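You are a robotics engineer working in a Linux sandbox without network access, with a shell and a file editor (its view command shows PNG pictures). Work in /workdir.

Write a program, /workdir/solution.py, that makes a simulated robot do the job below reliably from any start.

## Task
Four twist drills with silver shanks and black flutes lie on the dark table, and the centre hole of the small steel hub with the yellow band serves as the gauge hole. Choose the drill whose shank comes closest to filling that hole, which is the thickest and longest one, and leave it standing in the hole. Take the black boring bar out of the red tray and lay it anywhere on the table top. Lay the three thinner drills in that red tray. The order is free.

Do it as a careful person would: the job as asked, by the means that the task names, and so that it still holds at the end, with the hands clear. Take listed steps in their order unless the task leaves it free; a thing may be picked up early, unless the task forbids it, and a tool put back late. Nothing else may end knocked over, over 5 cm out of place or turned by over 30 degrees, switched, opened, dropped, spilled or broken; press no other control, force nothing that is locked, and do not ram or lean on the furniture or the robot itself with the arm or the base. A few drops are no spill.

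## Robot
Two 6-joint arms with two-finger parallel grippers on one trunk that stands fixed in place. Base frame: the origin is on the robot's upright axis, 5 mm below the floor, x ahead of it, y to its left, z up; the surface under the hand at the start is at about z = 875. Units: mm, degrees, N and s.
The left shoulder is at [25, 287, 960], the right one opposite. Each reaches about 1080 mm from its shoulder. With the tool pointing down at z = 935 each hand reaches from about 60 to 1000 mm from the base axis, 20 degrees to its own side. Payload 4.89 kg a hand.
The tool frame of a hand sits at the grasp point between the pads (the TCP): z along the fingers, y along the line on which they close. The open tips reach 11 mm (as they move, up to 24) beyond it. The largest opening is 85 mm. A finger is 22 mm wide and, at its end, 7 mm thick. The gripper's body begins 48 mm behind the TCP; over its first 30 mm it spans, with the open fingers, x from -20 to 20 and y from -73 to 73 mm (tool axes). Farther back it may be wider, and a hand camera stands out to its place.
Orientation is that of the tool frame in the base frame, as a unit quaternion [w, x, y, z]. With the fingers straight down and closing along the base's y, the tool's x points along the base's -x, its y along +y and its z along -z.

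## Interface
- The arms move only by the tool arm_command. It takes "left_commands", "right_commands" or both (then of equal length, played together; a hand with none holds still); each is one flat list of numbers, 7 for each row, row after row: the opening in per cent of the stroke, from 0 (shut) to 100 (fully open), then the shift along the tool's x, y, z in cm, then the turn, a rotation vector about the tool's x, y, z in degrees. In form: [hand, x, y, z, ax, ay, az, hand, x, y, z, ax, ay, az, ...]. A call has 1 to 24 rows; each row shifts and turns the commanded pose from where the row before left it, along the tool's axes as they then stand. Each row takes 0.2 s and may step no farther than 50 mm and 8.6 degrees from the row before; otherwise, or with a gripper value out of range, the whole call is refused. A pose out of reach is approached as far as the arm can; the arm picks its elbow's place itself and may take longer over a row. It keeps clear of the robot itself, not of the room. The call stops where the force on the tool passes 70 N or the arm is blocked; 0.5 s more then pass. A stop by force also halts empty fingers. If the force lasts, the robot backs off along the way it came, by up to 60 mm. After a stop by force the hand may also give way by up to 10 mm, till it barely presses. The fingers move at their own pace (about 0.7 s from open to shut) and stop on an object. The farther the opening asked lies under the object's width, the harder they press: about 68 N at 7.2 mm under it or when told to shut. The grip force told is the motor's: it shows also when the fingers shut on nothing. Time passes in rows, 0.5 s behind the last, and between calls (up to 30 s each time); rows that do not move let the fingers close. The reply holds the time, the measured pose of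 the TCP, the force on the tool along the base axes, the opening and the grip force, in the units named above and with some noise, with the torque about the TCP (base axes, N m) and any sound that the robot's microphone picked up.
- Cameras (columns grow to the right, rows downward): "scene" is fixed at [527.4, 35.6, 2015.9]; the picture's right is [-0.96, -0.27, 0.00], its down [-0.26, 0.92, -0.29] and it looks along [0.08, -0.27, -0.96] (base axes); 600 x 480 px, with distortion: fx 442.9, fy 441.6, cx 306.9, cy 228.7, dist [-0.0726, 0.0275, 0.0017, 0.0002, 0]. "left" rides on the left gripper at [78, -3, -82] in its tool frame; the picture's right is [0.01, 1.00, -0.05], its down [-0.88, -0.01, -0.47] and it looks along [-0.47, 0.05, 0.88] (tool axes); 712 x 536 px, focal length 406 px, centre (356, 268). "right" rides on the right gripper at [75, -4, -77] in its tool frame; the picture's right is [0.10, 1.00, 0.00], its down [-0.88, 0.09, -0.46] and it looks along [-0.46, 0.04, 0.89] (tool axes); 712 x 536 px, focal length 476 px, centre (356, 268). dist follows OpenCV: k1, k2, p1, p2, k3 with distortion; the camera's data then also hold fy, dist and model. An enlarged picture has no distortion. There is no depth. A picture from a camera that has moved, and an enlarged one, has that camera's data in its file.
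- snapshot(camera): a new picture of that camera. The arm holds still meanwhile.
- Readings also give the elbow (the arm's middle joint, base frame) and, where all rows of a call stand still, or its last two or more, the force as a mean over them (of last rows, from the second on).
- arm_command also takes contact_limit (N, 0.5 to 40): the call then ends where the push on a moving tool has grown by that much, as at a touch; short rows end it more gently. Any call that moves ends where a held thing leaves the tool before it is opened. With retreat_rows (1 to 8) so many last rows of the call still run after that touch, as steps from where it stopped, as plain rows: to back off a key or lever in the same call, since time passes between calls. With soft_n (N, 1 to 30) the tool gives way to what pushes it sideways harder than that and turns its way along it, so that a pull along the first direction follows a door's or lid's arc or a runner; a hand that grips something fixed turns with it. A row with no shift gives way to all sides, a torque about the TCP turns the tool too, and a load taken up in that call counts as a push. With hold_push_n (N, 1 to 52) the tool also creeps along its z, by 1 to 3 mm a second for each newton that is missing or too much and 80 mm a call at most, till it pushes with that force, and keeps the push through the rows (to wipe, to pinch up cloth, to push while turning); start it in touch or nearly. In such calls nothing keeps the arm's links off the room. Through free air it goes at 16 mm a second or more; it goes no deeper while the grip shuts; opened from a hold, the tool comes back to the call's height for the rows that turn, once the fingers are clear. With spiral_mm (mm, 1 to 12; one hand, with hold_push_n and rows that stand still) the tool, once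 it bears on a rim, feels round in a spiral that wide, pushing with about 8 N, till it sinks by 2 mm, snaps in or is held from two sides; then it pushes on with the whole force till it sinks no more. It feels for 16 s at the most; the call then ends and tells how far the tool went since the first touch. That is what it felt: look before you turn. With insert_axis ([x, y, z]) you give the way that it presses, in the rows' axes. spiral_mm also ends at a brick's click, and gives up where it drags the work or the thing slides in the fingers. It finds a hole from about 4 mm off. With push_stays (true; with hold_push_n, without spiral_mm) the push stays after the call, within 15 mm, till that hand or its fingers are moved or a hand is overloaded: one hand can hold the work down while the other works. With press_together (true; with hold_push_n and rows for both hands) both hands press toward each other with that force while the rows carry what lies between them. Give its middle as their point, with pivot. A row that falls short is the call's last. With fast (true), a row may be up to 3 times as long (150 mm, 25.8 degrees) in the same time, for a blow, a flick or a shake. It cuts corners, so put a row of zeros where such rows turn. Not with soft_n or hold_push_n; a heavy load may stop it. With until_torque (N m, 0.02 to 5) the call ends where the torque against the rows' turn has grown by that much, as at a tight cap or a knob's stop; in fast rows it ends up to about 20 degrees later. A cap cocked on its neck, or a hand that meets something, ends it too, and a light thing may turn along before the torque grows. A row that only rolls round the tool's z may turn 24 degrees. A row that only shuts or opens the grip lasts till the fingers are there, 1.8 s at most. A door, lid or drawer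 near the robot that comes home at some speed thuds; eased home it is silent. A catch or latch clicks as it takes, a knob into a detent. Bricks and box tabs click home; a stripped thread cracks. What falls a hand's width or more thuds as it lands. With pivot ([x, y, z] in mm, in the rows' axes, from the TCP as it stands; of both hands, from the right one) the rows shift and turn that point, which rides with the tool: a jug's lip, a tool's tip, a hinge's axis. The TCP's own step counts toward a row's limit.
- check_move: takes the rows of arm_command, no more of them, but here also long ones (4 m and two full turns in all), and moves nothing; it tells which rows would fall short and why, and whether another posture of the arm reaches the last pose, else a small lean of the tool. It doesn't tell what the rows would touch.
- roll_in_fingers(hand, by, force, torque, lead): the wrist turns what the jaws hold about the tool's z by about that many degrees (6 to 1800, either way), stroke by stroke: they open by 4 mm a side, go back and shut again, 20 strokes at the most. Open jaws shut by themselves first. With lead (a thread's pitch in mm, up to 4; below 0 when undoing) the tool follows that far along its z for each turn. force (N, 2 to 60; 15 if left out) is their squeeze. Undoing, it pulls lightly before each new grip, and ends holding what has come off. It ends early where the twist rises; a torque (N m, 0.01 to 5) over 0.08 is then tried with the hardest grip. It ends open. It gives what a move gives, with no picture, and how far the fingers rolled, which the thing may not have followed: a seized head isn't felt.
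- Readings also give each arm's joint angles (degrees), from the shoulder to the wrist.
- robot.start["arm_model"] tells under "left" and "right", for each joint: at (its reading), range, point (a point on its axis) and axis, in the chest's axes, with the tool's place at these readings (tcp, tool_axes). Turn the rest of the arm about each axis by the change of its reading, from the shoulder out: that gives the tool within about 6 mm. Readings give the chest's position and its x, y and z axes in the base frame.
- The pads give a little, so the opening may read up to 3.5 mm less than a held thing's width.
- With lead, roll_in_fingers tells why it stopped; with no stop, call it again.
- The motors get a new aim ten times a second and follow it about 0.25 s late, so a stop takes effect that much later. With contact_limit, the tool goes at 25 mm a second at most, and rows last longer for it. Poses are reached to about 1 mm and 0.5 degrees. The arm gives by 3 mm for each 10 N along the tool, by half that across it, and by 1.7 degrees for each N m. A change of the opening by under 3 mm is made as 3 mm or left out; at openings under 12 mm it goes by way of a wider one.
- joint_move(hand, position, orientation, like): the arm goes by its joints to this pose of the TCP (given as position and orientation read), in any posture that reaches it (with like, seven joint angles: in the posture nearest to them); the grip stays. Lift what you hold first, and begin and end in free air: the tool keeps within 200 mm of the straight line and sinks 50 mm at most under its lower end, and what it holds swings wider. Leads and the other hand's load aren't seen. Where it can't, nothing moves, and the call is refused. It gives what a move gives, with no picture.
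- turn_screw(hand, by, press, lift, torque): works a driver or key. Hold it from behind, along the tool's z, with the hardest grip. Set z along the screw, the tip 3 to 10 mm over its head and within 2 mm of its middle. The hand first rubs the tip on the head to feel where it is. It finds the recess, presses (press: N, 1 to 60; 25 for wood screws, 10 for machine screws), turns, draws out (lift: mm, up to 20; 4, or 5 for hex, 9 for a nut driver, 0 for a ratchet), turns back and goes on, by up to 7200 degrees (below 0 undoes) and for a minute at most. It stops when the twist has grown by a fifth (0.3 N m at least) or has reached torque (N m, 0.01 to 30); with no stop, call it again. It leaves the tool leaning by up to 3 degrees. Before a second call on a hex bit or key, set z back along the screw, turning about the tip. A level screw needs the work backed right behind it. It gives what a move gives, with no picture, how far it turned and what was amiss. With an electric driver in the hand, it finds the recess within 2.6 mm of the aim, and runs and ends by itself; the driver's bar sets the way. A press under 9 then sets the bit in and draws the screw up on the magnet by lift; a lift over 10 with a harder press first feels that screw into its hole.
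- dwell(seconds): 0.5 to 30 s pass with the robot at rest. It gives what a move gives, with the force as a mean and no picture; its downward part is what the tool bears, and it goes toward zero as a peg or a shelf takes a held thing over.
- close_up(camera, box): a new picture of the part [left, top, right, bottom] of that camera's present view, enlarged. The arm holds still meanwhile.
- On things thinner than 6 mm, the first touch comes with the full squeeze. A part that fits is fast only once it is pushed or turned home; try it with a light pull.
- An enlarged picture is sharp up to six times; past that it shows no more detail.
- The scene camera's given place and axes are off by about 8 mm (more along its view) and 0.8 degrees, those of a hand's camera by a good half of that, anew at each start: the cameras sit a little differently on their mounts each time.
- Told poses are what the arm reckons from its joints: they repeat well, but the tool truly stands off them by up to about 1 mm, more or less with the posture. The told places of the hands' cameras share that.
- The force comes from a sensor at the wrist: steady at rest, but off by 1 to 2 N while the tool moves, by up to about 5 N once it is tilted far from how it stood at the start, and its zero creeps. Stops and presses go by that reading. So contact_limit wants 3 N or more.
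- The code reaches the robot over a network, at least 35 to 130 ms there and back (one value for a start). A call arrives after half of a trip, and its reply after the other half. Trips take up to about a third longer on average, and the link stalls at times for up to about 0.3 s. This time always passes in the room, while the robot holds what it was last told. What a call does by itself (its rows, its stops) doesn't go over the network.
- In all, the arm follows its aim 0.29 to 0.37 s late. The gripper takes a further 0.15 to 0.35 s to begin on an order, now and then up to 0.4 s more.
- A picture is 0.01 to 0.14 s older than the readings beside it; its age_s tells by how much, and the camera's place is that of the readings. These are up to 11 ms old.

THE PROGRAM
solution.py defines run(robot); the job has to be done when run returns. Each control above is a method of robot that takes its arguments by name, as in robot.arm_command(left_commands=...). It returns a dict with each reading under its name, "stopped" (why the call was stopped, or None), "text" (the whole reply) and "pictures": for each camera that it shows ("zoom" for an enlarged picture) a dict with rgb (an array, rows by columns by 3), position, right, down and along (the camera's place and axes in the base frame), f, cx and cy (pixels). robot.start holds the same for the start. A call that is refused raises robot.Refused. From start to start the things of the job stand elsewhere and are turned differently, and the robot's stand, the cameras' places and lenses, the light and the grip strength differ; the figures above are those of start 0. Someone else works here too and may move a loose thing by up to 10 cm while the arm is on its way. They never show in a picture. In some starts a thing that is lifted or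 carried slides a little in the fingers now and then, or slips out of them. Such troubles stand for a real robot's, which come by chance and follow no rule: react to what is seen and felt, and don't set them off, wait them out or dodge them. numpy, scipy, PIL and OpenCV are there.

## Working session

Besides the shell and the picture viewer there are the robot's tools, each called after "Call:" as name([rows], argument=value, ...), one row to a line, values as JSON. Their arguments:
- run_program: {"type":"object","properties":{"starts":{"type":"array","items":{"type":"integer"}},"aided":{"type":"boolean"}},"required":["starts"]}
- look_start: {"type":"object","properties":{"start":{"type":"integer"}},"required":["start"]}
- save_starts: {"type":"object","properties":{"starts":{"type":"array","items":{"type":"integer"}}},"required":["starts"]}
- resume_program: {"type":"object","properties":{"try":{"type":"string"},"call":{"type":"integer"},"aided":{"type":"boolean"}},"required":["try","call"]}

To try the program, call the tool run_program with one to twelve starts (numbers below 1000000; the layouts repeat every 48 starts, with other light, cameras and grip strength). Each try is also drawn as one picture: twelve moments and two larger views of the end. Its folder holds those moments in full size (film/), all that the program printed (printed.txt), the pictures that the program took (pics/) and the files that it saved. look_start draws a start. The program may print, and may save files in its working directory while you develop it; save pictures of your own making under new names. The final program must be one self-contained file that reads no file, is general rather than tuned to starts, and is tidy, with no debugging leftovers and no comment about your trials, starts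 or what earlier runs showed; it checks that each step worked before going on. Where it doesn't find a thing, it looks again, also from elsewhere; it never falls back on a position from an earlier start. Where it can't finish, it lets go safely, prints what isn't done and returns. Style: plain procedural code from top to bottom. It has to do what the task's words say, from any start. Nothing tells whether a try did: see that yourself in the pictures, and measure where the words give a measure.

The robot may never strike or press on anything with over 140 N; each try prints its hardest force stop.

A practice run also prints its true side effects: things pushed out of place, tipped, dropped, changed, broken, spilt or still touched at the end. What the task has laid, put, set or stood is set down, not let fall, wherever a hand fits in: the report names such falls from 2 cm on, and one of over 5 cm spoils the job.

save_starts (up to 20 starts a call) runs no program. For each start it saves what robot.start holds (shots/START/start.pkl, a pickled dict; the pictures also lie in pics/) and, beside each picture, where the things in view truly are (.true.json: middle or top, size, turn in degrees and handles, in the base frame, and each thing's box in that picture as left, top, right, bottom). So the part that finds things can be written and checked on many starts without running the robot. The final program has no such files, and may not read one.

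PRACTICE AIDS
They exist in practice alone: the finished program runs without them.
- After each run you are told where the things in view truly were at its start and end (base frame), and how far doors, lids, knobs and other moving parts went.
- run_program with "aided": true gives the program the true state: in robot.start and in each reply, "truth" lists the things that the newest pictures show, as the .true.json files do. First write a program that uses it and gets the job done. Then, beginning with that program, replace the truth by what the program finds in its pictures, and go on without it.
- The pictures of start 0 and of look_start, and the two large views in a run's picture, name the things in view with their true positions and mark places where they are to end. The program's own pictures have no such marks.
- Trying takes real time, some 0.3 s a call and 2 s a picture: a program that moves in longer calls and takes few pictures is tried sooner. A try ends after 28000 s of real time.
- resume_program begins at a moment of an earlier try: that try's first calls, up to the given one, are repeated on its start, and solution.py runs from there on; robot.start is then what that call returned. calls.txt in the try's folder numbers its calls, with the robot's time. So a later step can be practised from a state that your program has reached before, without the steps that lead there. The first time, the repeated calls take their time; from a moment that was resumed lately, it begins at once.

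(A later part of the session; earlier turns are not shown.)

```bash
cd /workdir/dev; ls; wc -l parts/*; cat parts/10_head.py parts/20_geometry.py parts/30_motion.py parts/40_camera.py
```

```text
base0.py
build.sh
cal
collect1.py
devtail.py
e1.py
e2.py
e3.py
e4.py
e5.py
e6.py
ed.py
ev.sh
feas.py
ld.py
lg.sh
mkcal.py
mont.py
off.py
parts
slips.py
sol.py
stats.py
t1.py
t10.py
t11.py
t12.py
t2.py
t3.py
t4.py
t5.py
t6.py
t7.py
t8.py
t9.py
t_cal.py
t_cal2.py
t_plan.py
t_rod.py
t_round.py
t_seq.py
t_tray.py
tray_cases.pkl
v1.py
v2.py
v3.py
v4.py
v5.py
vis.py
x0.py
x1.py
x2.py
x3.py
   59 parts/10_head.py
  335 parts/20_geometry.py
   78 parts/30_motion.py
  133 parts/40_camera.py
   88 parts/45_calib.py
  194 parts/50_find.py
  143 parts/55_look.py
  243 parts/60_grasp.py
  272 parts/70_handle.py
 1545 total
"""Stand the thickest drill in the hub, lay the boring bar on the table and the other drills in the tray.

Everything is reckoned in the cell frame, which is found from the red tray: its origin lies on the
table top under the tray's middle, x runs along the tray, y points at the fence and z up.
Units are mm, degrees and N. The dict `job` carries the robot and all that is known about the cell.
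"""
import collections
import functools
import itertools

import cv2
import numpy as np
from scipy.optimize import least_squares, linear_sum_assignment
from scipy.sparse.csgraph import dijkstra
from scipy.spatial.transform import Rotation

HANDS = ("right", "left")
UP = np.array([0.0, 0.0, 1.0])
STROKE = 85.0
PAD_HALF = 11.0
PAD_THICKNESS = 7.0
ROUGH_TABLE_Z = 872.0

# The furniture, as boxes (low corner, high corner) about the tray.
TRAY_HALF = np.array([195.0, 70.0])
TRAY_BOTTOM, TRAY_FLOOR, TRAY_RIM = 81.0, 85.0, 109.0
TABLE = ((-222, -474, -900), (745, 100, 0))
WORK_AREA = np.array([(-250.0, -505.0), (440.0, 80.0)])
SURFACES = np.array([TABLE, ((-195, -70, TRAY_BOTTOM), (195, 70, TRAY_FLOOR))], float)
WALLS = np.array([
    ((-195, -70, TRAY_BOTTOM), (195, -66, TRAY_RIM)),  # tray, front and back
    ((-195, 66, TRAY_BOTTOM), (195, 70, TRAY_RIM)),
    ((-195, -70, TRAY_BOTTOM), (-191, 70, TRAY_RIM)),  # tray, ends
    ((191, -70, TRAY_BOTTOM), (195, 70, TRAY_RIM)),
    ((-207, -42, 101), (-195, 42, TRAY_RIM)),          # tray, handles
    ((195, -42, 101), (207, 42, TRAY_RIM)),
    ((-148, -78, 76), (-128, 75, TRAY_BOTTOM)),        # arms under the tray
    ((112, -78, 76), (148, 75, TRAY_BOTTOM)),
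    ((-232, 73, 0), (-190, 106, 770)),                 # fence: post, mesh and top rail
    ((-232, 79, 0), (745, 95, 770)),
    ((-232, 73, 690), (745, 106, 770)),
    ((440, -485, 0), (745, 100, 46)),                  # the table's far end, kept for castings
    ((600, -600, 0), (2000, 2000, 2000)),              # milling machine
], float)
BEAM = np.array([(-70, -540, 700), (170, 540, 805)], float)  # carries the arms; base frame

# The loose things: length and thickness of each rod, and the round parts' measures.
RODS = {"thin drill": (100.0, 7.0), "second drill": (112.0, 8.7), "third drill": (124.0, 10.8),
        "thick drill": (148.0, 14.7), "boring bar": (192.0, 19.2)}
DRILLS = tuple(RODS)[:4]
GAUGE, BAR = tuple(RODS)[3:]
FLUTE_SPREAD = 1.16  # a drill's greatest width, over its thickness
SILVER_SHARE = (0.385, 0.16)  # of a drill and of the bar; a rod's axis points from silver to black
FLANGE_RADIUS, FLANGE_TOP = 35.0, 10.0
NECK_RADIUS, BAND_BOTTOM, HUB_TOP = 20.0, 23.0, 45.0
BORE_RADIUS, BORE_FLOOR = 10.0, 10.0
CASTING_RADIUS, CASTING_BORE, CASTING_TOP = 101.0, 55.3, 45.6  # the largest; they vary


# ---------------------------------------------------------------- geometry and kinematics

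def norm(vectors):
    return np.linalg.norm(vectors, axis=-1)


def unit(vectors):
    return vectors / np.maximum(norm(vectors), 1e-9)[..., None]


def dot(a, b):
    return np.sum(a * b, axis=-1)


def wrapped(angle):
    return (angle + 180.0) % 360.0 - 180.0


def level(heading):
    """The level unit vector at a heading."""
    angle = np.radians(heading)
    return np.stack([np.cos(angle), np.sin(angle), np.zeros_like(angle)], axis=-1)


def heading_of(vector):
    return np.degrees(np.arctan2(vector[..., 1], vector[..., 0]))


def combinations(*choices):
    """All combinations of the choices, as one column for each."""
    return [grid.ravel().astype(float) for grid in np.meshgrid(*choices, indexing="ij")]


def tool_axes(heading, tilt=0.0, roll=0.0):
    """The tool's axes with its camera facing `heading` and its fingers swung that way by `tilt`."""
    angles = np.stack(np.broadcast_arrays(heading, roll, 180.0 - tilt), axis=-1)
    return Rotation.from_euler("ZXY", angles, degrees=True).as_matrix()


def cell_axes(job):
    return np.column_stack([level(job["yaw"]), level(job["yaw"] + 90.0), UP])


def to_cell(job, points):
    return (np.asarray(points, float) - job["origin"]) @ cell_axes(job)


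def to_base(job, points):
    return points @ cell_axes(job).T + job["origin"]


def tool_pose(job, hand):
    w, x, y, z = job["reading"][hand + "_orientation"]
    axes = Rotation.from_quat([x, y, z, w]).as_matrix()
    return to_cell(job, job["reading"][hand + "_position"]), cell_axes(job).T @ axes


def joints_now(job, hand):
    return np.delete(np.array(job["reading"][hand + "_joint angles"], float), 2)


def other_hand(hand):
    return HANDS[1 - HANDS.index(hand)]


def arm_measures(start, hand):
    """Link lengths from the arm's model, and joint ranges that stay off singular postures."""
    model = start["arm_model"][hand]
    point, across = np.array(model["point"]), np.array(model["axis"][1])
    limits = np.delete(np.array(model["range"], float), 2, axis=0) + (4.0, -4.0)
    limits[2], limits[4] = (14.0, 150.0), (25.0, 155.0)
    return {"side": 1.0 if hand == "left" else -1.0, "limits": limits,
            "root": point[0] + start["chest position"],
            "shoulder": (point[1] - point[0]) @ across, "elbow": (point[3] - point[0]) @ across,
            "offset": (point[5] - point[0]) @ across,
            "upper": norm(np.cross(point[3] - point[1], across)), "fore": norm(point[4] - point[3]),
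            "wrist": abs((point[6] - point[5]) @ model["axis"][5]),
            "tool": abs((model["tcp"] - point[5]) @ model["axis"][6])}


def forward(job, hand, joints):
    """For rows of joint angles: the TCP, the tool's axes and the links as (from, to, radius)."""
    arm = job["arms"][hand]
    side, q = arm["side"], np.radians(joints)
    swing = -side * joints[:, 0] - job["yaw"]
    ahead, across = level(swing), level(swing + 90.0)
    pitch = q[:, 1] + q[:, 2] - q[:, 3]
    upper, fore, wrist, down = (np.sin(a)[:, None] * ahead + np.cos(a)[:, None] * UP
                                for a in (q[:, 1], q[:, 1] + q[:, 2], pitch + np.pi / 2, pitch + np.pi))
    root = to_cell(job, arm["root"]) + 0.0 * ahead
    elbow = root + arm["upper"] * upper
    knee = elbow + arm["fore"] * fore
    centre = knee + arm["offset"] * across + arm["wrist"] * wrist
    z = np.sin(q[:, 4:5]) * down - side * np.cos(q[:, 4:5]) * across
    x = -np.cos(q[:, 5:]) * wrist + side * np.sin(q[:, 5:]) * np.cross(z, wrist)
    inward = -side * across
    links = [(root - 110 * UP, root + 10 * UP, 64),
             (root, root + (arm["shoulder"] * across + 15 * inward), 64),
             (root + arm["shoulder"] * across, elbow + arm["shoulder"] * across, 72),
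             (elbow + (arm["shoulder"] * across + 15 * inward), elbow + 15 * inward, 64),
             (elbow + arm["elbow"] * across, knee + arm["elbow"] * across, 67),
             (knee - 18 * inward, knee + arm["offset"] * across, 45),
             (centre - (arm["wrist"] + 18) * wrist, centre, 45),
             (centre - 22 * z, centre + 100 * z, 43)]
    return centre + arm["tool"] * z, np.stack([x, np.cross(z, x), z], axis=-1), links


def inverse(job, hand, tcp, axes):
    """Joint angles (elbow up) for rows of tool poses; NaN where a pose is out of reach."""
    arm = job["arms"][hand]
    side, x, z = arm["side"], axes[..., 0], axes[..., 2]
    centre = np.atleast_2d(tcp - arm["tool"] * z - to_cell(job, arm["root"]))
    with np.errstate(invalid="ignore"):
        swing = heading_of(centre) - np.degrees(np.arcsin(arm["offset"] / norm(centre[:, :2])))
        ahead, across = level(swing), level(swing + 90.0)
        wrist = unit(np.cross(z, across))
        knee = centre - arm["wrist"] * wrist
        out, high = dot(knee, ahead), knee[:, 2]
        bend = np.arccos((out ** 2 + high ** 2 - arm["upper"] ** 2 - arm["fore"] ** 2)
                         / (2 * arm["upper"] * arm["fore"]))
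    lean = np.arctan2(out, high) - np.arctan2(arm["fore"] * np.sin(bend),
                                              arm["upper"] + arm["fore"] * np.cos(bend))
    nod = (lean + bend + np.pi - np.arctan2(dot(wrist, ahead), wrist[:, 2])) % (2 * np.pi) - np.pi / 2
    sway = np.arctan2(dot(z, np.cross(across, wrist)), -side * dot(z, across))
    spin = np.arctan2(side * dot(x, np.cross(z, wrist)), -dot(x, wrist))
    rest = np.degrees([lean, bend, nod, sway, spin])
    return np.column_stack([wrapped(-side * (swing + job["yaw"])), *rest])


def tip_reach(opening):
    """How far the finger tips stand beyond the TCP; they swing on links 57.5 mm long."""
    return np.sqrt(57.5 ** 2 - (opening / 2 - 5.5) ** 2) - 33.0


# ---------------------------------------------------------------- clearance

def finger_balls(opening):
    """Balls (x, y, z, radius) that fill the fingers, in the tool frame; the twelve of the pads first."""
    half, tip = opening / 2, tip_reach(opening)
    balls = [(x, half + 3.5, tip - back, 4.5) for x in (-7, 7) for back in (4.5, 14)]
    balls += [(0, half + 6, tip - back, 7) for back in (14, 26)]
    balls += [(x, half + 3.5, tip - 28, 6) for x in (-6, 6)]
    balls += [(x, half + 7, tip - 46, 8) for x in (-12, 12)]
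    balls += [(x, half / 2 + 10, tip - 66, 11) for x in (-9, 9)]
    balls += list(np.linspace((0, half + 25, tip - 51, 9), (0, 57 + 0.08 * opening, -68 - 0.22 * opening, 9), 5))
    return np.array([np.multiply(ball, (1, side, 1, 1)) for ball in balls for side in (1, -1)])


def hand_balls(opening):
    body = [(0, y, -68, 20) for y in (-24, 0, 24)] + [(0, y, -82, 16) for y in (-40, 40)]
    body += [(0, y, -110, 39) for y in (-6, 6)]
    body += [(-44, y, z, 15) for y in (-12, 12) for z in (-92, -112)]
    camera = [(85, 0, -94, 27), (52, 0, -114, 16)]
    return np.vstack([finger_balls(opening), body, camera])


def rod_ends(name, rod):
    return rod["centre"] + np.outer((-0.5, 0.5), RODS[name][0] * rod["axis"])


def rod_balls(name, rod):
    radius = RODS[name][1] / 2
    ends = rod_ends(name, rod) + np.outer((0.6, -0.6), radius * rod["axis"])
    return np.column_stack([np.linspace(*ends, 13), np.full(13, radius)])


def link_balls(links):
    """Centres (postures, balls, 3) and radii of balls along the links."""
    centres, radii = [], []
    for first, last, radius in links:
        count = int(np.nanmax(norm(last - first)) / 45.0) + 2
        centres.append(np.linspace(first, last, count, axis=1))
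        radii += [radius] * count
    return np.concatenate(centres, axis=1), np.array(radii, float)


def box_distance(points, box):
    gaps = [np.maximum(box[0][k] - points[..., k], points[..., k] - box[1][k]) for k in range(3)]
    return np.sqrt(sum(np.maximum(gap, 0.0) ** 2 for gap in gaps))


def post_distance(points, centre, radius, top):
    aside = np.hypot(points[..., 0] - centre[0], points[..., 1] - centre[1]) - radius
    return np.hypot(np.maximum(aside, 0.0), np.maximum(points[..., 2] - top, 0.0))


def segment_distance(points, first, last):
    along = last - first
    share = np.clip(dot(points - first, along) / dot(along, along), 0.0, 1.0)
    return norm(points - first - share[..., None] * along)


def things_distance(job, points, ignore=None):
    """The distance from points to the nearest loose thing."""
    gaps = [np.full(points.shape[:-1], 1e3)]
    gaps += [post_distance(points, centre, CASTING_RADIUS, CASTING_TOP) for centre in job["castings"]]
    if job["hub"] is not None and ignore != "hub":
        gaps.append(post_distance(points, job["hub"], FLANGE_RADIUS, FLANGE_TOP))
        gaps.append(post_distance(points, job["hub"], NECK_RADIUS + 2, HUB_TOP))
    gaps += [segment_distance(points, *rod_ends(name, rod)) - RODS[name][1] / 2
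             for name, rod in job["rods"].items() if name != ignore]
    return np.min(gaps, axis=0)


def sound_postures(job, hand, joints):
    """Which rows of joint angles are in range and keep the wrist well ahead of the shoulder's axis."""
    arm = job["arms"][hand]
    q = np.radians(joints)
    ahead = (arm["upper"] * np.sin(q[:, 1]) + arm["fore"] * np.sin(q[:, 1] + q[:, 2])
             + arm["wrist"] * np.cos(q[:, 1] + q[:, 2] - q[:, 3]))
    return np.all((joints >= arm["limits"][:, 0]) & (joints <= arm["limits"][:, 1]), axis=1) & (ahead > 110)


def clearance(job, hand, joints, opening, load=None, landing=False, ignore=None):
    """The room that each posture leaves round the arm, its hand and its load; below 0 if it won't do.

    In `landing`, the pads and the load may meet the table top and the tray's floor.
    """
    room = np.full(len(joints), -99.0)
    sound = sound_postures(job, hand, joints)
    if not sound.any():
        return room
    tcp, axes, links = forward(job, hand, joints[sound])
    balls, lowest = hand_balls(opening), 12
    if load is not None:
        balls, lowest = np.vstack([rod_balls(load["name"], load), balls]), 25
    arm_centres, arm_radii = link_balls(links[2:])
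    centres = np.concatenate([tcp[:, None] + balls[:, :3] @ axes.transpose(0, 2, 1), arm_centres], axis=1)
    radii = np.concatenate([balls[:, 3], arm_radii + 6.0])

    gap = np.min([box_distance(centres, box) for box in SURFACES], axis=0)
    if landing:
        gap[:, :lowest] = 1e3
    gap = np.min([gap, things_distance(job, centres, ignore)] + [box_distance(centres, box) for box in WALLS], axis=0)
    gap -= job["doubt"]

    other = other_hand(hand)
    far_tcp, far_axes, far_links = forward(job, other, job.get("far posture", joints_now(job, other))[None])
    far_links.append((far_tcp - 30 * far_axes[..., 2], far_tcp - 90 * far_axes[..., 2], 95))
    mast = (to_cell(job, [[0, 0, 800]]), to_cell(job, [[0, 0, 2000]]), 50)
    for first, last, radius in far_links + [mast]:
        gap = np.minimum(gap, segment_distance(centres, first[0], last[0]) - radius - 20)
    own = slice(0, len(balls))
    gap[:, own] = np.minimum(gap[:, own], box_distance(to_base(job, centres[:, own]), BEAM) - 15)
    berths = list(zip(links[:3] + links[4:5], (76, 76, 68, 58)))
    for (first, last, _), berth in berths:
        gap[:, own] = np.minimum(gap[:, own], segment_distance(centres[:, own], first[:, None], last[:, None]) - berth)
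    wrist_centres, wrist_radii = link_balls(links[5:])
    wrist_gap = np.min([segment_distance(wrist_centres, first[:, None], last[:, None]) - berth
                        for (first, last, _), berth in berths[:3]], axis=0)
    room[sound] = np.minimum(np.min(gap - radii, axis=1), np.min(wrist_gap - wrist_radii, axis=1))
    return room


# ---------------------------------------------------------------- paths

JOINT_LEVERS = np.array([11.0, 11.0, 8.0, 5.0, 5.0, 2.0])  # rough travel of the hand, mm a degree
DRAWN_IN = (-38.0, 100.0, 62.0, 90.0)  # second to fifth joint, with the hand close to the shoulder


def with_arms_parked(job):
    """The job as it is planned ahead: whichever arm works, the other will have been drawn in."""
    return {**job, "far posture": np.array([-40.0, *DRAWN_IN, 0.0])}


def joint_line(first, last, step):
    return np.linspace(first, last, int(norm((last - first) * JOINT_LEVERS) / step) + 2)


def table_margin(points):
    """How far points lie inside the table's outline."""
    low, high = np.array(TABLE)[:, :2]
    return np.min(np.minimum(points[..., :2] - low, high - points[..., :2]), axis=-1)


def way_points(job, hand, ends):
    """Ever wider sets of postures to pass by: none, up and off the fence, the arm drawn in, and at random."""
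    yield ends[:0]
    tcp, axes, _ = forward(job, hand, ends)
    backed = np.vstack([inverse(job, hand, tcp + (0, -back, up), axes)
                        for back, up in ((0, 70), (60, 0), (60, 60), (130, 0), (130, 130), (210, 40))])
    yield backed
    swung = [end + (swing, 0, 0, 0, 0, 0) for end in ends for swing in (-40, -25, -10, 10, 25)]
    swung += [(swing, *DRAWN_IN, ends[:, 5].mean()) for swing in range(-120, 1, 15)]
    yield np.array(swung)
    for count, spread in ((25, 1.0), (40, 1.6), (80, 2.5)):
        between = ends[0] + np.clip(job["rng"].uniform(-0.5, 1.5, (count, 1)), 0.0, 1.0) * (ends[1] - ends[0])
        tcp, axes, _ = forward(job, hand, between)
        shifted = inverse(job, hand, tcp + job["rng"].normal((0.0, -25.0, 45.0), 40.0 * spread, (count, 3)), axes)
        yield np.vstack([backed, swung, shifted, job["rng"].normal(between, 12.0 * spread)])


def path_room(job, hand, joints, opening):
    """For each posture: its clearance, and how far inside the table's outline it keeps a load."""
    load = job["load"][hand]
    inside = np.full(len(joints), 1e3)
    if load is not None:
        tcp, axes, _ = forward(job, hand, joints)
        inside = table_margin(tcp + axes @ load["centre"])
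    return np.column_stack([clearance(job, hand, joints, opening, load), inside])


def passable(job, hand, joints, opening, ends, room_at_ends, care):
    """Which postures have room enough; near a tight end of the path, less is asked."""
    away = norm((joints[:, None] - ends) * JOINT_LEVERS)
    eased = np.min(room_at_ends - (1.5, 12.0) + 0.06 * care * away[..., None], axis=1)
    return np.all(path_room(job, hand, joints, opening) >= np.minimum(eased, (18.0 * care, 70.0 * care)), axis=1)


def plan_path(job, hand, goal, opening, care=1.0):
    """Postures that lead from the present one to `goal` through free air, if need be with less room; or None."""
    ends = np.array([np.clip(joints_now(job, hand), *job["arms"][hand]["limits"].T), goal])
    terms = (opening, ends, np.maximum(path_room(job, hand, ends, opening), (-60.0, -1e3)), care)
    for extra in way_points(job, hand, ends):
        nodes = np.vstack([ends, extra[passable(job, hand, extra, *terms)]])
        cost = norm((nodes[:, None] - nodes) * JOINT_LEVERS) + 60.0
        checked = set()
        for _ in range(400):
            before = dijkstra(cost, indices=1, return_predecessors=True)[1]
            if before[0] < 0:
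                break
            route = [0]
            while route[-1] != 1:
                route.append(before[route[-1]])
            for a, b in sorted(set(itertools.pairwise(route)) - checked):
                line = joint_line(nodes[a], nodes[b], 14.0)
                if not all(passable(job, hand, part, *terms).all() for part in (line[::7], line)):
                    cost[a, b] = cost[b, a] = 0.0
                    break
                checked.add((a, b))
            else:
                return nodes[route]
    return plan_path(job, hand, goal, opening, care - 0.33) if care > 0.5 else None


# ---------------------------------------------------------------- moving

def send(job, hand, steps, **options):
    """Play steps (a shift in mm and a turn, in the tool's axes); gives why the arm stopped, or None."""
    percent = float(np.clip(100.0 * job["opening"][hand] / STROKE, 0.0, 100.0))
    for part in np.array_split(np.array(steps, float), -(-len(steps) // 24)):
        rows = np.column_stack([np.full(len(part), percent), part[:, :3] / 10.0, part[:, 3:]])
        job["reading"] = job["robot"].arm_command(**{hand + "_commands": rows.ravel().tolist()}, **options)
        if job["reading"]["stopped"]:
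            return job["reading"]["stopped"]
    return None


def steps_through(tcp, axes):
    """The steps from each of a row of poses to the next."""
    back = axes[:-1].transpose(0, 2, 1)
    shifts = np.einsum("nij,nj->ni", back, np.diff(tcp, axis=0))
    return np.hstack([shifts, Rotation.from_matrix(back @ axes[1:]).as_rotvec(degrees=True)])


def glide(job, hand, tcp, axes=None, step=15.0, **options):
    """Move the TCP along a straight line, `step` mm a row at most."""
    here, axes_here = tool_pose(job, hand)
    turn = np.zeros(3) if axes is None else Rotation.from_matrix(axes_here.T @ axes).as_rotvec(degrees=True)
    share = np.linspace(0.0, 1.0, int(max(norm(tcp - here) / step, norm(turn) / 5.0)) + 2)[:, None]
    turned = axes_here @ Rotation.from_rotvec(share * turn, degrees=True).as_matrix()
    return send(job, hand, steps_through(here + share * (tcp - here), turned), **options)


def set_fingers(job, hand, opening):
    """Drive the fingers to an opening; gives the width that they reach."""
    if abs(opening - job["opening"][hand]) > 0.5:
        job["opening"][hand] = opening
        send(job, hand, np.zeros((2, 6)))
    return job["reading"][hand + "_gripper_width"]


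def leg_postures(job, hand, first, last, pace):
    """The postures at the ends of the rows of one leg, which starts and ends softly."""
    line = np.linspace(first, last, 80)
    steps = steps_through(*forward(job, hand, line)[:2])
    effort = np.maximum.reduce([norm(steps[:, :3]) / 44.0, norm(steps[:, 3:]) / 7.8,
                                np.abs(np.diff(line, axis=0)).max(axis=1) / 10.0]) / pace
    count = int(effort.sum()) + 4
    speed = np.minimum(np.minimum(np.arange(count), np.arange(count)[::-1]) * 0.4 + 0.2, 1.0)
    share = np.interp(np.cumsum(speed) / speed.sum() * effort.sum(),
                      np.append(0.0, np.cumsum(effort)), np.linspace(0.0, 1.0, 80))
    return first + share[:, None] * (last - first)


def travel(job, hand, goal):
    """Take the arm to a posture along a planned path; tells whether it got there."""
    for _ in range(3):
        width = max(job["opening"][hand], job["reading"][hand + "_gripper_width"])
        path = plan_path(job, hand, goal, width)
        if path is None:
            return False
        pace = 1.0 if job["load"][hand] is None else 0.8
        postures = np.vstack([leg_postures(job, hand, a, b, pace) for a, b in itertools.pairwise(path)] + [goal])
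        tcp, axes, _ = forward(job, hand, postures)
        here, axes_here = tool_pose(job, hand)
        stopped = send(job, hand, steps_through(np.vstack([here, tcp]), np.vstack([axes_here[None], axes])))
        if stopped:
            print(f"The {hand} arm was {stopped.split(';')[0]}.")
            return False
        if norm(tool_pose(job, hand)[0] - tcp[-1]) < 6.0:
            return True
    return False


def park(job, hand):
    """Draw an arm in, out of the other's way."""
    if norm(joints_now(job, hand)[1:5] - DRAWN_IN) < 3.0:
        return True
    goals = np.array([(swing, *DRAWN_IN, 0.0) for swing in (-40.0, -20.0, -105.0, 0.0)])
    return any(travel(job, hand, goal) for goal in goals[clearance(job, hand, goals, STROKE) > 25.0])


# ---------------------------------------------------------------- cameras

def shoot(job, hand, box=None):
    """A new picture by a hand's camera, with a mask of what the hand itself doesn't hide."""
    robot = job["robot"]
    reply = robot.snapshot(camera=hand) if box is None else robot.close_up(camera=hand, box=box)
    shot = dict(reply["pictures"][hand if box is None else "zoom"], camera=hand)
    tcp, axes = tool_pose(job, hand)
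    balls = finger_balls(job["reading"][hand + "_gripper_width"])
    shot["fingers"] = np.column_stack([to_base(job, tcp + balls[:, :3] @ axes.T), balls[:, 3]])
    return shot


def camera_pose(shot, mount):
    """A camera's place and axes in the base frame, corrected for how it truly sits on its mount."""
    told = Rotation.from_matrix(np.column_stack([shot["right"], shot["down"], shot["along"]]))
    return shot["position"] + told.apply(mount[:3]), (told * Rotation.from_rotvec(mount[3:], degrees=True)).as_matrix()


def eye_of(job, shot):
    place, axes = camera_pose(shot, job["mount"][shot["camera"]])
    return to_cell(job, place), cell_axes(job).T @ axes


def project(job, shot, points):
    """The pixels at which points of the cell show; far outside the picture if they are out of view."""
    eye, axes = eye_of(job, shot)
    seen = (points - eye) @ axes
    depth = np.maximum(seen[..., 2], 1.0)
    x, y = seen[..., 0] / depth, seen[..., 1] / depth
    if "dist" in shot:
        k1, k2, p1, p2, k3 = shot["dist"]
        r2 = np.minimum(x * x + y * y, 2.0)
        grow = 1.0 + r2 * (k1 + r2 * (k2 + r2 * k3)) + 2 * (p1 * np.clip(y, -2, 2) + p2 * np.clip(x, -2, 2))
        x, y = x * grow + p2 * r2, y * grow + p1 * r2
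    return np.stack([shot["cx"] - 0.5 + shot["f"] * x, shot["cy"] - 0.5 + shot.get("fy", shot["f"]) * y], axis=-1)


def sample(image, pixels):
    pixels = np.clip(pixels, -9, 9999).astype(np.float32)
    flat = pixels.reshape(-1, pixels.shape[-2], 2)
    return cv2.remap(image, flat, None, cv2.INTER_LINEAR).reshape(pixels.shape[:-1] + image.shape[2:])


def plane_grid(low, high, height, cell):
    """Points of a level plane, `cell` mm apart; columns run along x and rows along y."""
    x, y = np.meshgrid(np.arange(low[0], high[0], cell), np.arange(low[1], high[1], cell))
    return np.stack([x, y, np.full(x.shape, height)], axis=-1).astype(float)


def blur(image, sigma):
    return cv2.GaussianBlur(image, (0, 0), sigma)


def paint_hull(job, shot, canvas, points, value):
    """Fill the outline in which a convex body, given by points on it, shows."""
    eye, axes = eye_of(job, shot)
    points = points[(points - eye) @ axes[:, 2] > 15.0]
    if len(points) > 2:
        hull = cv2.convexHull(np.round(16 * project(job, shot, points)).astype(np.int32))
        cv2.fillConvexPoly(canvas, hull, value, shift=4)


def box_points(low, high):
    return np.column_stack(combinations(*(np.linspace(a, b, n) for a, b, n in zip(low, high, (9, 3, 2)))))


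def open_view(job, shot, past_tray=True):
    """A mask of the pixels that aren't hidden by the fingers, nor by the tray if looking past it."""
    mask = np.ones(shot["rgb"].shape[:2], np.float32)
    balls = shot.get("fingers", np.zeros((0, 4)))
    for finger in (balls[::2], balls[1::2]):
        for part in (finger[:10], finger[8:]):
            corners = part[:, None, :3] + (part[:, None, 3:] + 1.5) * unit(box_points((-1, -1, -1), (1, 1, 1)))
            paint_hull(job, shot, mask, to_cell(job, corners.reshape(-1, 3)), 0.0)
    if past_tray:
        paint_hull(job, shot, mask, box_points((-197, -72, TRAY_BOTTOM - 1), (197, 72, TRAY_RIM)), 0.0)
        for low, high in WALLS[4:8]:
            paint_hull(job, shot, mask, box_points(low - 2, high + 2), 0.0)
    return mask


def log_colours(shot):
    """The picture's logarithm, in which contrasts don't depend on the light."""
    if "log" not in shot:
        shot["log"] = blur(np.log(shot["rgb"] + np.float32(7.0)), 0.6)
    return shot["log"]


def aim_camera(job, hand, target, heading, pitch, distance, aside=0.0):
    """A posture from which a hand's camera looks at (or beside) a point, as nearly as wished as can be; or None."""
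    wishes = np.column_stack(combinations((0, -70, 70, -140, 140), (0, -70, 70, -140), np.arange(-180, 180, 30),
                                          (0, -15, 15, 30), (0, -60)))
    cost = np.abs(wishes) @ (1 / 40, 1 / 40, 1 / 30, 1 / 15, 1 / 60) + aside * norm(wishes[:, :2])
    eye, along = job["eye"][hand]
    for batch in np.array_split(wishes[np.argsort(cost)], 16):
        axes = tool_axes(heading + batch[:, 2], pitch + batch[:, 3] + np.degrees(np.arcsin(along[0])))
        sight = eye + (distance + batch[:, 4:]) * along + (0.0, aside, 0.0)
        tcp = target + batch[:, :3] * (1, 1, 0) - np.einsum("nij,nj->ni", axes, sight)
        joints = inverse(job, hand, tcp, axes)
        free = clearance(job, hand, joints, STROKE, job["load"][hand]) > 20.0
        if free.any():
            return joints[free.argmax()]
    return None


# ---------------------------------------------------------------- finding the cell

def redness(rgb):
    """How red each pixel is, from 0 to 1, whatever the picture's colour cast."""
    red, green, blue = np.moveaxis(np.log(rgb.astype(np.float32) + 14.0), -1, 0)
    over_green, over_blue = (d - np.percentile(d, 30) for d in (red - green, red - blue))
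    return np.clip((np.minimum(over_green, over_blue) - 0.12) / 0.14, 0.0, 1.0)


def locate_tray(job, shots):
    """Set the cell frame roughly, by the best fit of the tray's outline to what is red."""
    job.update(origin=np.array([0.0, 0.0, ROUGH_TABLE_Z]), yaw=0.0)
    grid = plane_grid((0, -1000), (1400, 1100), TRAY_RIM, 5.0)
    red = np.max([sample(redness(shot["rgb"]), project(job, shot, grid)) for shot in shots], axis=0)
    near = plane_grid((-250, -250), (251, 251), 0.0, 5.0)
    fits = []
    for yaw in np.arange(0.0, 180.0, 1.5):
        outside = np.maximum(abs(near @ level(yaw)) - TRAY_HALF[0], abs(near @ level(yaw + 90)) - TRAY_HALF[1])
        kernel = np.clip(-outside / 5, -1, 1) * (outside < 25) / np.sum(outside < 0)
        _, score, _, (column, row) = cv2.minMaxLoc(cv2.filter2D(red, -1, kernel.astype(np.float32)))
        fits.append((score, yaw, row, column))
    score, yaw, row, column = max(fits)
    origin = np.append(grid[row, column, :2], ROUGH_TABLE_Z)
    job.update(origin=origin, yaw=yaw if origin @ level(yaw + 90) > 0 else yaw - 180.0)
    return score > 0.45
```

```bash
cd /workdir/dev; cat parts/45_calib.py parts/50_find.py
```

```text
def table_texture(job, shot, grid):
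    """The table's fine markings as seen from straight above, and where they can be trusted."""
    pixels = project(job, shot, grid)
    log = sample(log_colours(shot), pixels).mean(axis=2)
    steep = unit(eye_of(job, shot)[0] - grid)[..., 2] > 0.45
    seen = (sample(open_view(job, shot), pixels) > 0.99) & steep
    return blur(log, 0.9) - blur(log, 5.0), cv2.erode(seen.astype(np.uint8), np.ones((41, 41), np.uint8), borderValue=0)


def matching_marks(first, second, reach, half=17):
    """Pairs of places (column, row) at which two top views show the same marking."""
    (image, mask), (other, other_mask) = first, second
    corners = cv2.goodFeaturesToTrack(image, 90, 0.01, 22, mask=mask & other_mask, blockSize=15)
    other = np.pad(other, reach)
    pairs = []
    for x, y in [] if corners is None else corners[:, 0].astype(int):
        patch = image[y - half:y + half + 1, x - half:x + half + 1]
        area = other[y - half:y + half + 1 + 2 * reach, x - half:x + half + 1 + 2 * reach]
        fit = cv2.matchTemplate(area, patch, cv2.TM_CCOEFF_NORMED)
        _, best, _, (i, j) = cv2.minMaxLoc(fit)
        if best > 0.65 and 0 < min(i, j) and max(i, j) < 2 * reach:
            fine = [(b - a) / (2 * (2 * best - a - b) + 1e-9) for a, b in (fit[j, [i - 1, i + 1]], fit[[j - 1, j + 1], i])]
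            pairs.append(((x, y), (x + i - reach + fine[0], y + j - reach + fine[1])))
    return np.array(pairs, float).reshape(-1, 2, 2)


def mark_misfits(unknowns, sightings):
    """How far apart the two sightings of each marking fall on the table, and the pull of the told mounts."""
    misfits = [unknowns[1:] / np.tile([8.0, 8.0, 8.0, 0.8, 0.8, 0.8], 2) * 0.3]
    for pair in sightings:
        spots = []
        for shot, rays in pair:
            eye, axes = camera_pose(shot, unknowns[1:].reshape(2, 6)[HANDS.index(shot["camera"])])
            rays = rays @ axes.T
            spots.append(eye[:2] + rays[:, :2] * (unknowns[0] - eye[2]) / rays[:, 2:])
        misfits.append((spots[0] - spots[1]).ravel())
    return np.concatenate(misfits)


def calibrate(job, shots):
    """Find the table's height and the hand cameras' true mounts, at which all views of the table agree."""
    low = np.array([-260.0, -520.0, 0.0])
    grid = plane_grid(low, (420, -40), 0.0, 1.0)
    for reach, scales in ((48, (8.0, 3.0, 1.0)), (6, (0.5,))):
        textures = [table_texture(job, shot, grid) for shot in shots]
        sightings = []
        for a, b in itertools.combinations(range(len(shots)), 2):
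            marks = low + np.pad(matching_marks(textures[a], textures[b], reach), ((0, 0), (0, 0), (0, 1)))
            eyes = eye_of(job, shots[a]), eye_of(job, shots[b])
            sightings.append([(shots[k], (marks[:, n] - eye) @ axes) for n, k, (eye, axes) in zip((0, 1), (a, b), eyes)])
        unknowns = np.concatenate([job["origin"][2:], *(job["mount"][hand] for hand in HANDS)])
        for scale in scales:
            fit = least_squares(mark_misfits, unknowns, loss="cauchy", f_scale=scale, x_scale="jac", args=(sightings,))
            unknowns = fit.x
        if np.sum(norm(fit.fun[12:].reshape(-1, 2)) < 1.5) < 40:
            return False
        job["origin"] = np.append(job["origin"][:2], unknowns[0])
        job["mount"].update(zip(HANDS, unknowns[1:].reshape(2, 6)))
        job["fit"] = fit  #DEV
    return True


def tray_contrast(job, shots, images, shift):
    """How sharply the red ends at the tray's outline, were the cell shifted by (x, y, turn)."""
    moved = dict(job, origin=to_base(job, shift * (1, 1, 0)), yaw=job["yaw"] + shift[2])
    body = np.append(-TRAY_HALF, TRAY_BOTTOM), np.append(TRAY_HALF, TRAY_RIM)
    total = 0.0
    for shot, image in zip(shots, images):
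        outline = np.zeros(image.shape, np.uint8)
        for low, high in (body, WALLS[4], WALLS[5]):
            paint_hull(moved, shot, outline, box_points(low, high), 1)
        total += cv2.mean(image, outline)[0] * cv2.countNonZero(outline)
    return total


def fit_tray(job, shots):
    """Settle the cell frame on the tray's outline in calibrated views."""
    excess = [np.sqrt(redness(shot["rgb"]) * np.maximum(shot["rgb"].astype(np.float32) @ np.float32([1, -1, 0]), 0))
              for shot in shots]
    masks = [open_view(job, shot, past_tray=False) for shot in shots]
    for sigma, spans in ((25.0, (130, 60, 6)), (25.0, (40, 20, 4)), (10.0, (12, 8, 2)), (5.0, (4, 4, 0.8)), (5.0, (2, 2, 0.4))):
        images = [mask * (red - blur(red * mask, sigma) / (blur(mask, sigma) + 1e-6)) for red, mask in zip(excess, masks)]
        for axis in (1, 2, 0):
            shifts = np.outer(np.linspace(-1.0, 1.0, 15) * spans[axis], np.eye(3)[axis])
            best = max(shifts, key=lambda shift: tray_contrast(job, shots, images, shift) - 1e-3 * norm(shift))
            job.update(origin=to_base(job, best * (1, 1, 0)), yaw=job["yaw"] + best[2])


# ---------------------------------------------------------------- finding the loose things

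ROD_SEEN = 0.42  # the score from which on a rod counts as seen


def view_weight(job, shot, grid, mask):
    """How finely a picture shows each point of a plane, as pixels to the square mm."""
    ray = eye_of(job, shot)[0] - grid
    fineness = np.clip(shot["f"] ** 2 * ray[..., 2] / norm(ray) ** 3, 0.0, 4.0)
    return (fineness * (sample(mask, project(job, shot, grid)) > 0.99)).astype(np.float32)


def ring_scores(job, shots, low, high, cell, height, radii):
    """For each radius, a map of how well the edges at a height run along a circle round each point."""
    grid = plane_grid(low, high, height, cell)
    edges, weights = 0.0, 0.1
    for shot in shots:
        top = blur(sample(log_colours(shot), project(job, shot, grid)).mean(axis=2), 0.6)
        dy, dx = np.gradient(top)
        weight = cv2.erode(view_weight(job, shot, grid, open_view(job, shot)), np.ones((5, 5), np.uint8))
        edges = edges + weight * np.stack([dx * dx - dy * dy, 2 * dx * dy]) / (dx * dx + dy * dy + 0.05 ** 2)
        weights = weights + weight
    scores = []
    for radius in radii:
        reach = cell * (radius // cell + 3)
        near = plane_grid((-reach, -reach), (reach + 0.1, reach + 0.1), 0.0, cell)
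        ring = np.exp(-((norm(near) - radius) / cell) ** 2)
        twice = level(2 * heading_of(near)) * (ring / ring.sum())[..., None]
        scores.append(sum(cv2.filter2D(edges[k] / weights, -1, twice[..., k], borderType=cv2.BORDER_CONSTANT)
                          for k in (0, 1)))
    return scores


def peak(score, low, cell):
    """A map's highest value and the point of the table at which it lies."""
    _, best, _, spot = cv2.minMaxLoc(score)
    return best, np.append(np.add(low[:2], np.multiply(spot, cell)), 0.0)


def find_castings(job, shots):
    low, high, cell = (-240, -560), (760, 100), 3.0
    score = np.max([np.mean(ring_scores(job, shots, low, high, cell, size * CASTING_TOP,
                                        (size * CASTING_RADIUS, size * CASTING_BORE)), axis=0)
                    for size in np.linspace(0.86, 1.0, 5)], axis=0)
    grid, found = plane_grid(low, high, 0.0, cell), []
    if job["hub"] is not None:
        score[norm(grid - job["hub"]) < CASTING_RADIUS] = 0.0
    while score.max() > 0.21:
        found.append(peak(score, low, cell)[1])
        score[norm(grid - found[-1]) < 1.6 * CASTING_RADIUS] = 0.0
    return found


def find_hub(job, shots):
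    """The middle of the hub's foot, or None if it isn't to be seen."""
    low, high = WORK_AREA
    for cell, needed in ((2.0, 0.38), (0.5, 0.25)):
        flange, = ring_scores(job, shots, low, high, cell, FLANGE_TOP, (FLANGE_RADIUS,))
        neck, bore = ring_scores(job, shots, low, high, cell, HUB_TOP, (NECK_RADIUS, BORE_RADIUS + 1.0))
        best, centre = peak((flange + neck + bore) / 3, low, cell)
        if best < needed:
            return None
        low, high = centre - 45.0, centre + 45.0
    return centre


def post_points(centre, radius, top):
    rim = centre + radius * level(np.arange(0.0, 360.0, 15.0))
    return np.vstack([rim, rim + top * UP])


def floor_under(rod):
    return TRAY_FLOOR if rod["centre"][2] > TRAY_FLOOR else 0.0


def rod_weight(job, shot, grid, floor):
    """How finely a picture would show a rod at each point over the table (floor 0) or the tray."""
    mask = open_view(job, shot, past_tray=not floor)
    raised = view_weight(job, shot, grid, mask)
    if floor:
        bodies = [box_points(low, high) for low, high in WALLS[:4]]
        inside = np.all(abs(grid[..., :2]) < TRAY_HALF - 3, axis=-1)
    else:
        bodies = [post_points(centre, CASTING_RADIUS - 4, CASTING_TOP) for centre in job["castings"]]
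        if job["hub"] is not None:
            bodies += [post_points(job["hub"], FLANGE_RADIUS + 1, FLANGE_TOP),
                       post_points(job["hub"], NECK_RADIUS + 2, HUB_TOP)]
        inside = (table_margin(grid) > 0.0) & (grid[..., 1] < 60.0)
    for body in bodies:
        paint_hull(job, shot, mask, body, 0.0)
    steep = unit(eye_of(job, shot)[0] - grid)[..., 2] > (0.4 if floor else 0.2)
    return steep * np.where(grid[..., 2] > floor + 11.0, raised, inside * view_weight(job, shot, grid, mask))


def off_median(values, seen, span, cell):
    """How far the values of a top view, which range over a span, lie off their median round about."""
    fill = blur(values * seen, 15 / cell) / (blur(seen, 15 / cell) + 1e-9)
    levels = np.interp(np.where(seen > 0, values, fill), span, (0.5, 255.5)).astype(np.uint8)
    return values - np.interp(cv2.medianBlur(levels, 2 * int(30 / cell) + 1), (0, 255), span)


def contrast_maps(job, shots, grid, cell, floor):
    """Top views of where the pictures are blacker (darker or less red), and brighter, than round about."""
    maps, weights = np.zeros((2,) + grid.shape[:2]), 0.02
    for shot in shots:
        weight = rod_weight(job, shot, grid, floor)
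        if weight.any():
            seen = (weight > 0).astype(np.float32)
            red, green, _ = cv2.split(sample(log_colours(shot), project(job, shot, grid)))
            lighter, redder = off_median(green, seen, (1.9, 5.6), cell), off_median(red - green, seen, (-0.4, 1.6), cell)
            maps += weight * np.clip([-lighter / 0.65 - redder / 0.14, lighter / 0.5], 0.0, 1.0)
            weights = weights + weight
    return (maps / weights).astype(np.float32)


@functools.lru_cache(maxsize=None)
def rod_kernels(name, heading, cell):
    """Weights that answer to a rod's black part and to its silver part, each against what lies round it."""
    length, thickness = RODS[name]
    reach = cell * ((abs(level(heading)) * length / 2 + 26) // cell)
    near = plane_grid(-reach, reach + 0.1, 0.0, cell)
    along, aside = near @ level(heading) + length / 2, abs(near @ level(heading + 90.0)) - thickness / 2
    joint = SILVER_SHARE[name == BAR] * length

    def patch(first, last, inner=-99.0, outer=0.0):
        depth = np.minimum(np.minimum(along - first, last - along), np.minimum(aside - inner, outer - aside))
        cover = np.clip(depth / cell + 0.5, 0.0, 1.0).astype(np.float32)
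        return cover / cover.sum()

    black = (0.75 * patch(joint, length) + 0.25 * patch(length - 12, length - 1)
             - 0.75 * patch(joint, length, 5, 12) - 0.25 * patch(length + 3, length + 14))
    silver = (0.7 * patch(0, joint, outer=-0.5) + 0.15 * patch(0, 8) + 0.15 * patch(joint - 8, joint)
              - 0.5 * patch(0, joint, 1.5, 5) - 0.25 * patch(-12, -3) - 0.25 * patch(joint + 1, joint + 10))
    return black, silver


def best_rod(maps, name, headings, cell):
    """Where a rod fits contrast maps best: the score, the heading, and the row and column."""
    scores = []
    for heading in headings:
        black, silver = (cv2.filter2D(image, -1, kernel, borderType=cv2.BORDER_CONSTANT)
                         for image, kernel in zip((maps[0], maps[1] - 0.5 * maps[0]), rod_kernels(name, heading, cell)))
        scores.append(np.maximum(black, 0.0) * np.maximum(silver + 0.25 * black, 0.0))
    turn, row, column = np.unravel_index(np.argmax(scores), np.shape(scores))
    return np.sqrt(scores[turn][row, column]), headings[turn], (row, column)


def without_rods(maps, grid, rods):
    """Contrast maps from which rods, given as (name, rod), are wiped out."""
    for name, rod in rods:
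        maps = maps * (segment_distance(grid, *rod_ends(name, rod)) > RODS[name][1] / 2 + 7.0)
    return maps


def fit_rod(job, shots, name, rod, others):
    """The rod that fits best near a rough one, at the same slope, with its score."""
    length, thickness = RODS[name]
    floor, plane = floor_under(rod), np.array([rod["axis"], level(heading_of(rod["axis"]) + 90.0)])
    middle = np.append(rod["centre"][:2], floor + (thickness + length * abs(rod["axis"][2])) / 2)
    grid = middle + plane_grid((-length / 2 - 32, -36), (length / 2 + 32, 36), 0.0, 1.0)[..., :2] @ plane
    maps = without_rods(contrast_maps(job, shots, grid, 1.0, floor), grid, others)
    score, turn, spot = best_rod(maps, name, np.arange(-10.0, 11.0), 1.0)
    return {"centre": grid[spot], "axis": level(turn)[:2] @ plane, "score": score * (thickness / 10) ** 0.12}


def fit_each(job, shots, names, rough, others):
    """A fit of each named rod near a rough one; where none fits well lying flat, it may lean on something."""
    flat = [fit_rod(job, shots, name, rough, others) for name in names]
    name, best = max(zip(names, flat), key=lambda fit: fit[1]["score"])
    if 0.24 < best["score"] < 0.72:
        leaning = max((fit_rod(job, shots, name, dict(best, axis=unit(best["axis"] + slope * UP)), others)
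                       for slope in (-0.4, -0.27, -0.14, 0.14, 0.27, 0.4)), key=lambda rod: rod["score"])
        if leaning["score"] > best["score"] + 0.06:
            return [fit_rod(job, shots, name, leaning, others) for name in names]
    return flat


def find_rods(job, shots, names, floor):
    """Those of the named rods that show on the table (floor 0) or in the tray, beside the known ones."""
    grid = plane_grid(*((-TRAY_HALF, TRAY_HALF) if floor else WORK_AREA), floor + 5.0, 2.0)
    maps = contrast_maps(job, shots, grid, 2.0, floor)
    fits, others = [], list(job["rods"].items())
    for _ in range(len(names) + 1):
        maps = without_rods(maps, grid, others)
        _, heading, spot = max(best_rod(maps, name, np.arange(0.0, 360.0, 6.0), 2.0) for name in names[::-2])
        rough = {"centre": grid[spot], "axis": level(heading)}
        fits.append(fit_each(job, shots, names, rough, others))
        others.append(max(zip(names, fits[-1]), key=lambda fit: fit[1]["score"]))
    job["dbg"] = fits  #DEV
    scores = np.array([[rod["score"] for rod in rods] for rods in fits])
    pairs = zip(*linear_sum_assignment(scores * (scores > ROD_SEEN), maximize=True))
    return {names[n]: fits[k][n] for k, n in pairs if scores[k, n] > ROD_SEEN}
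```

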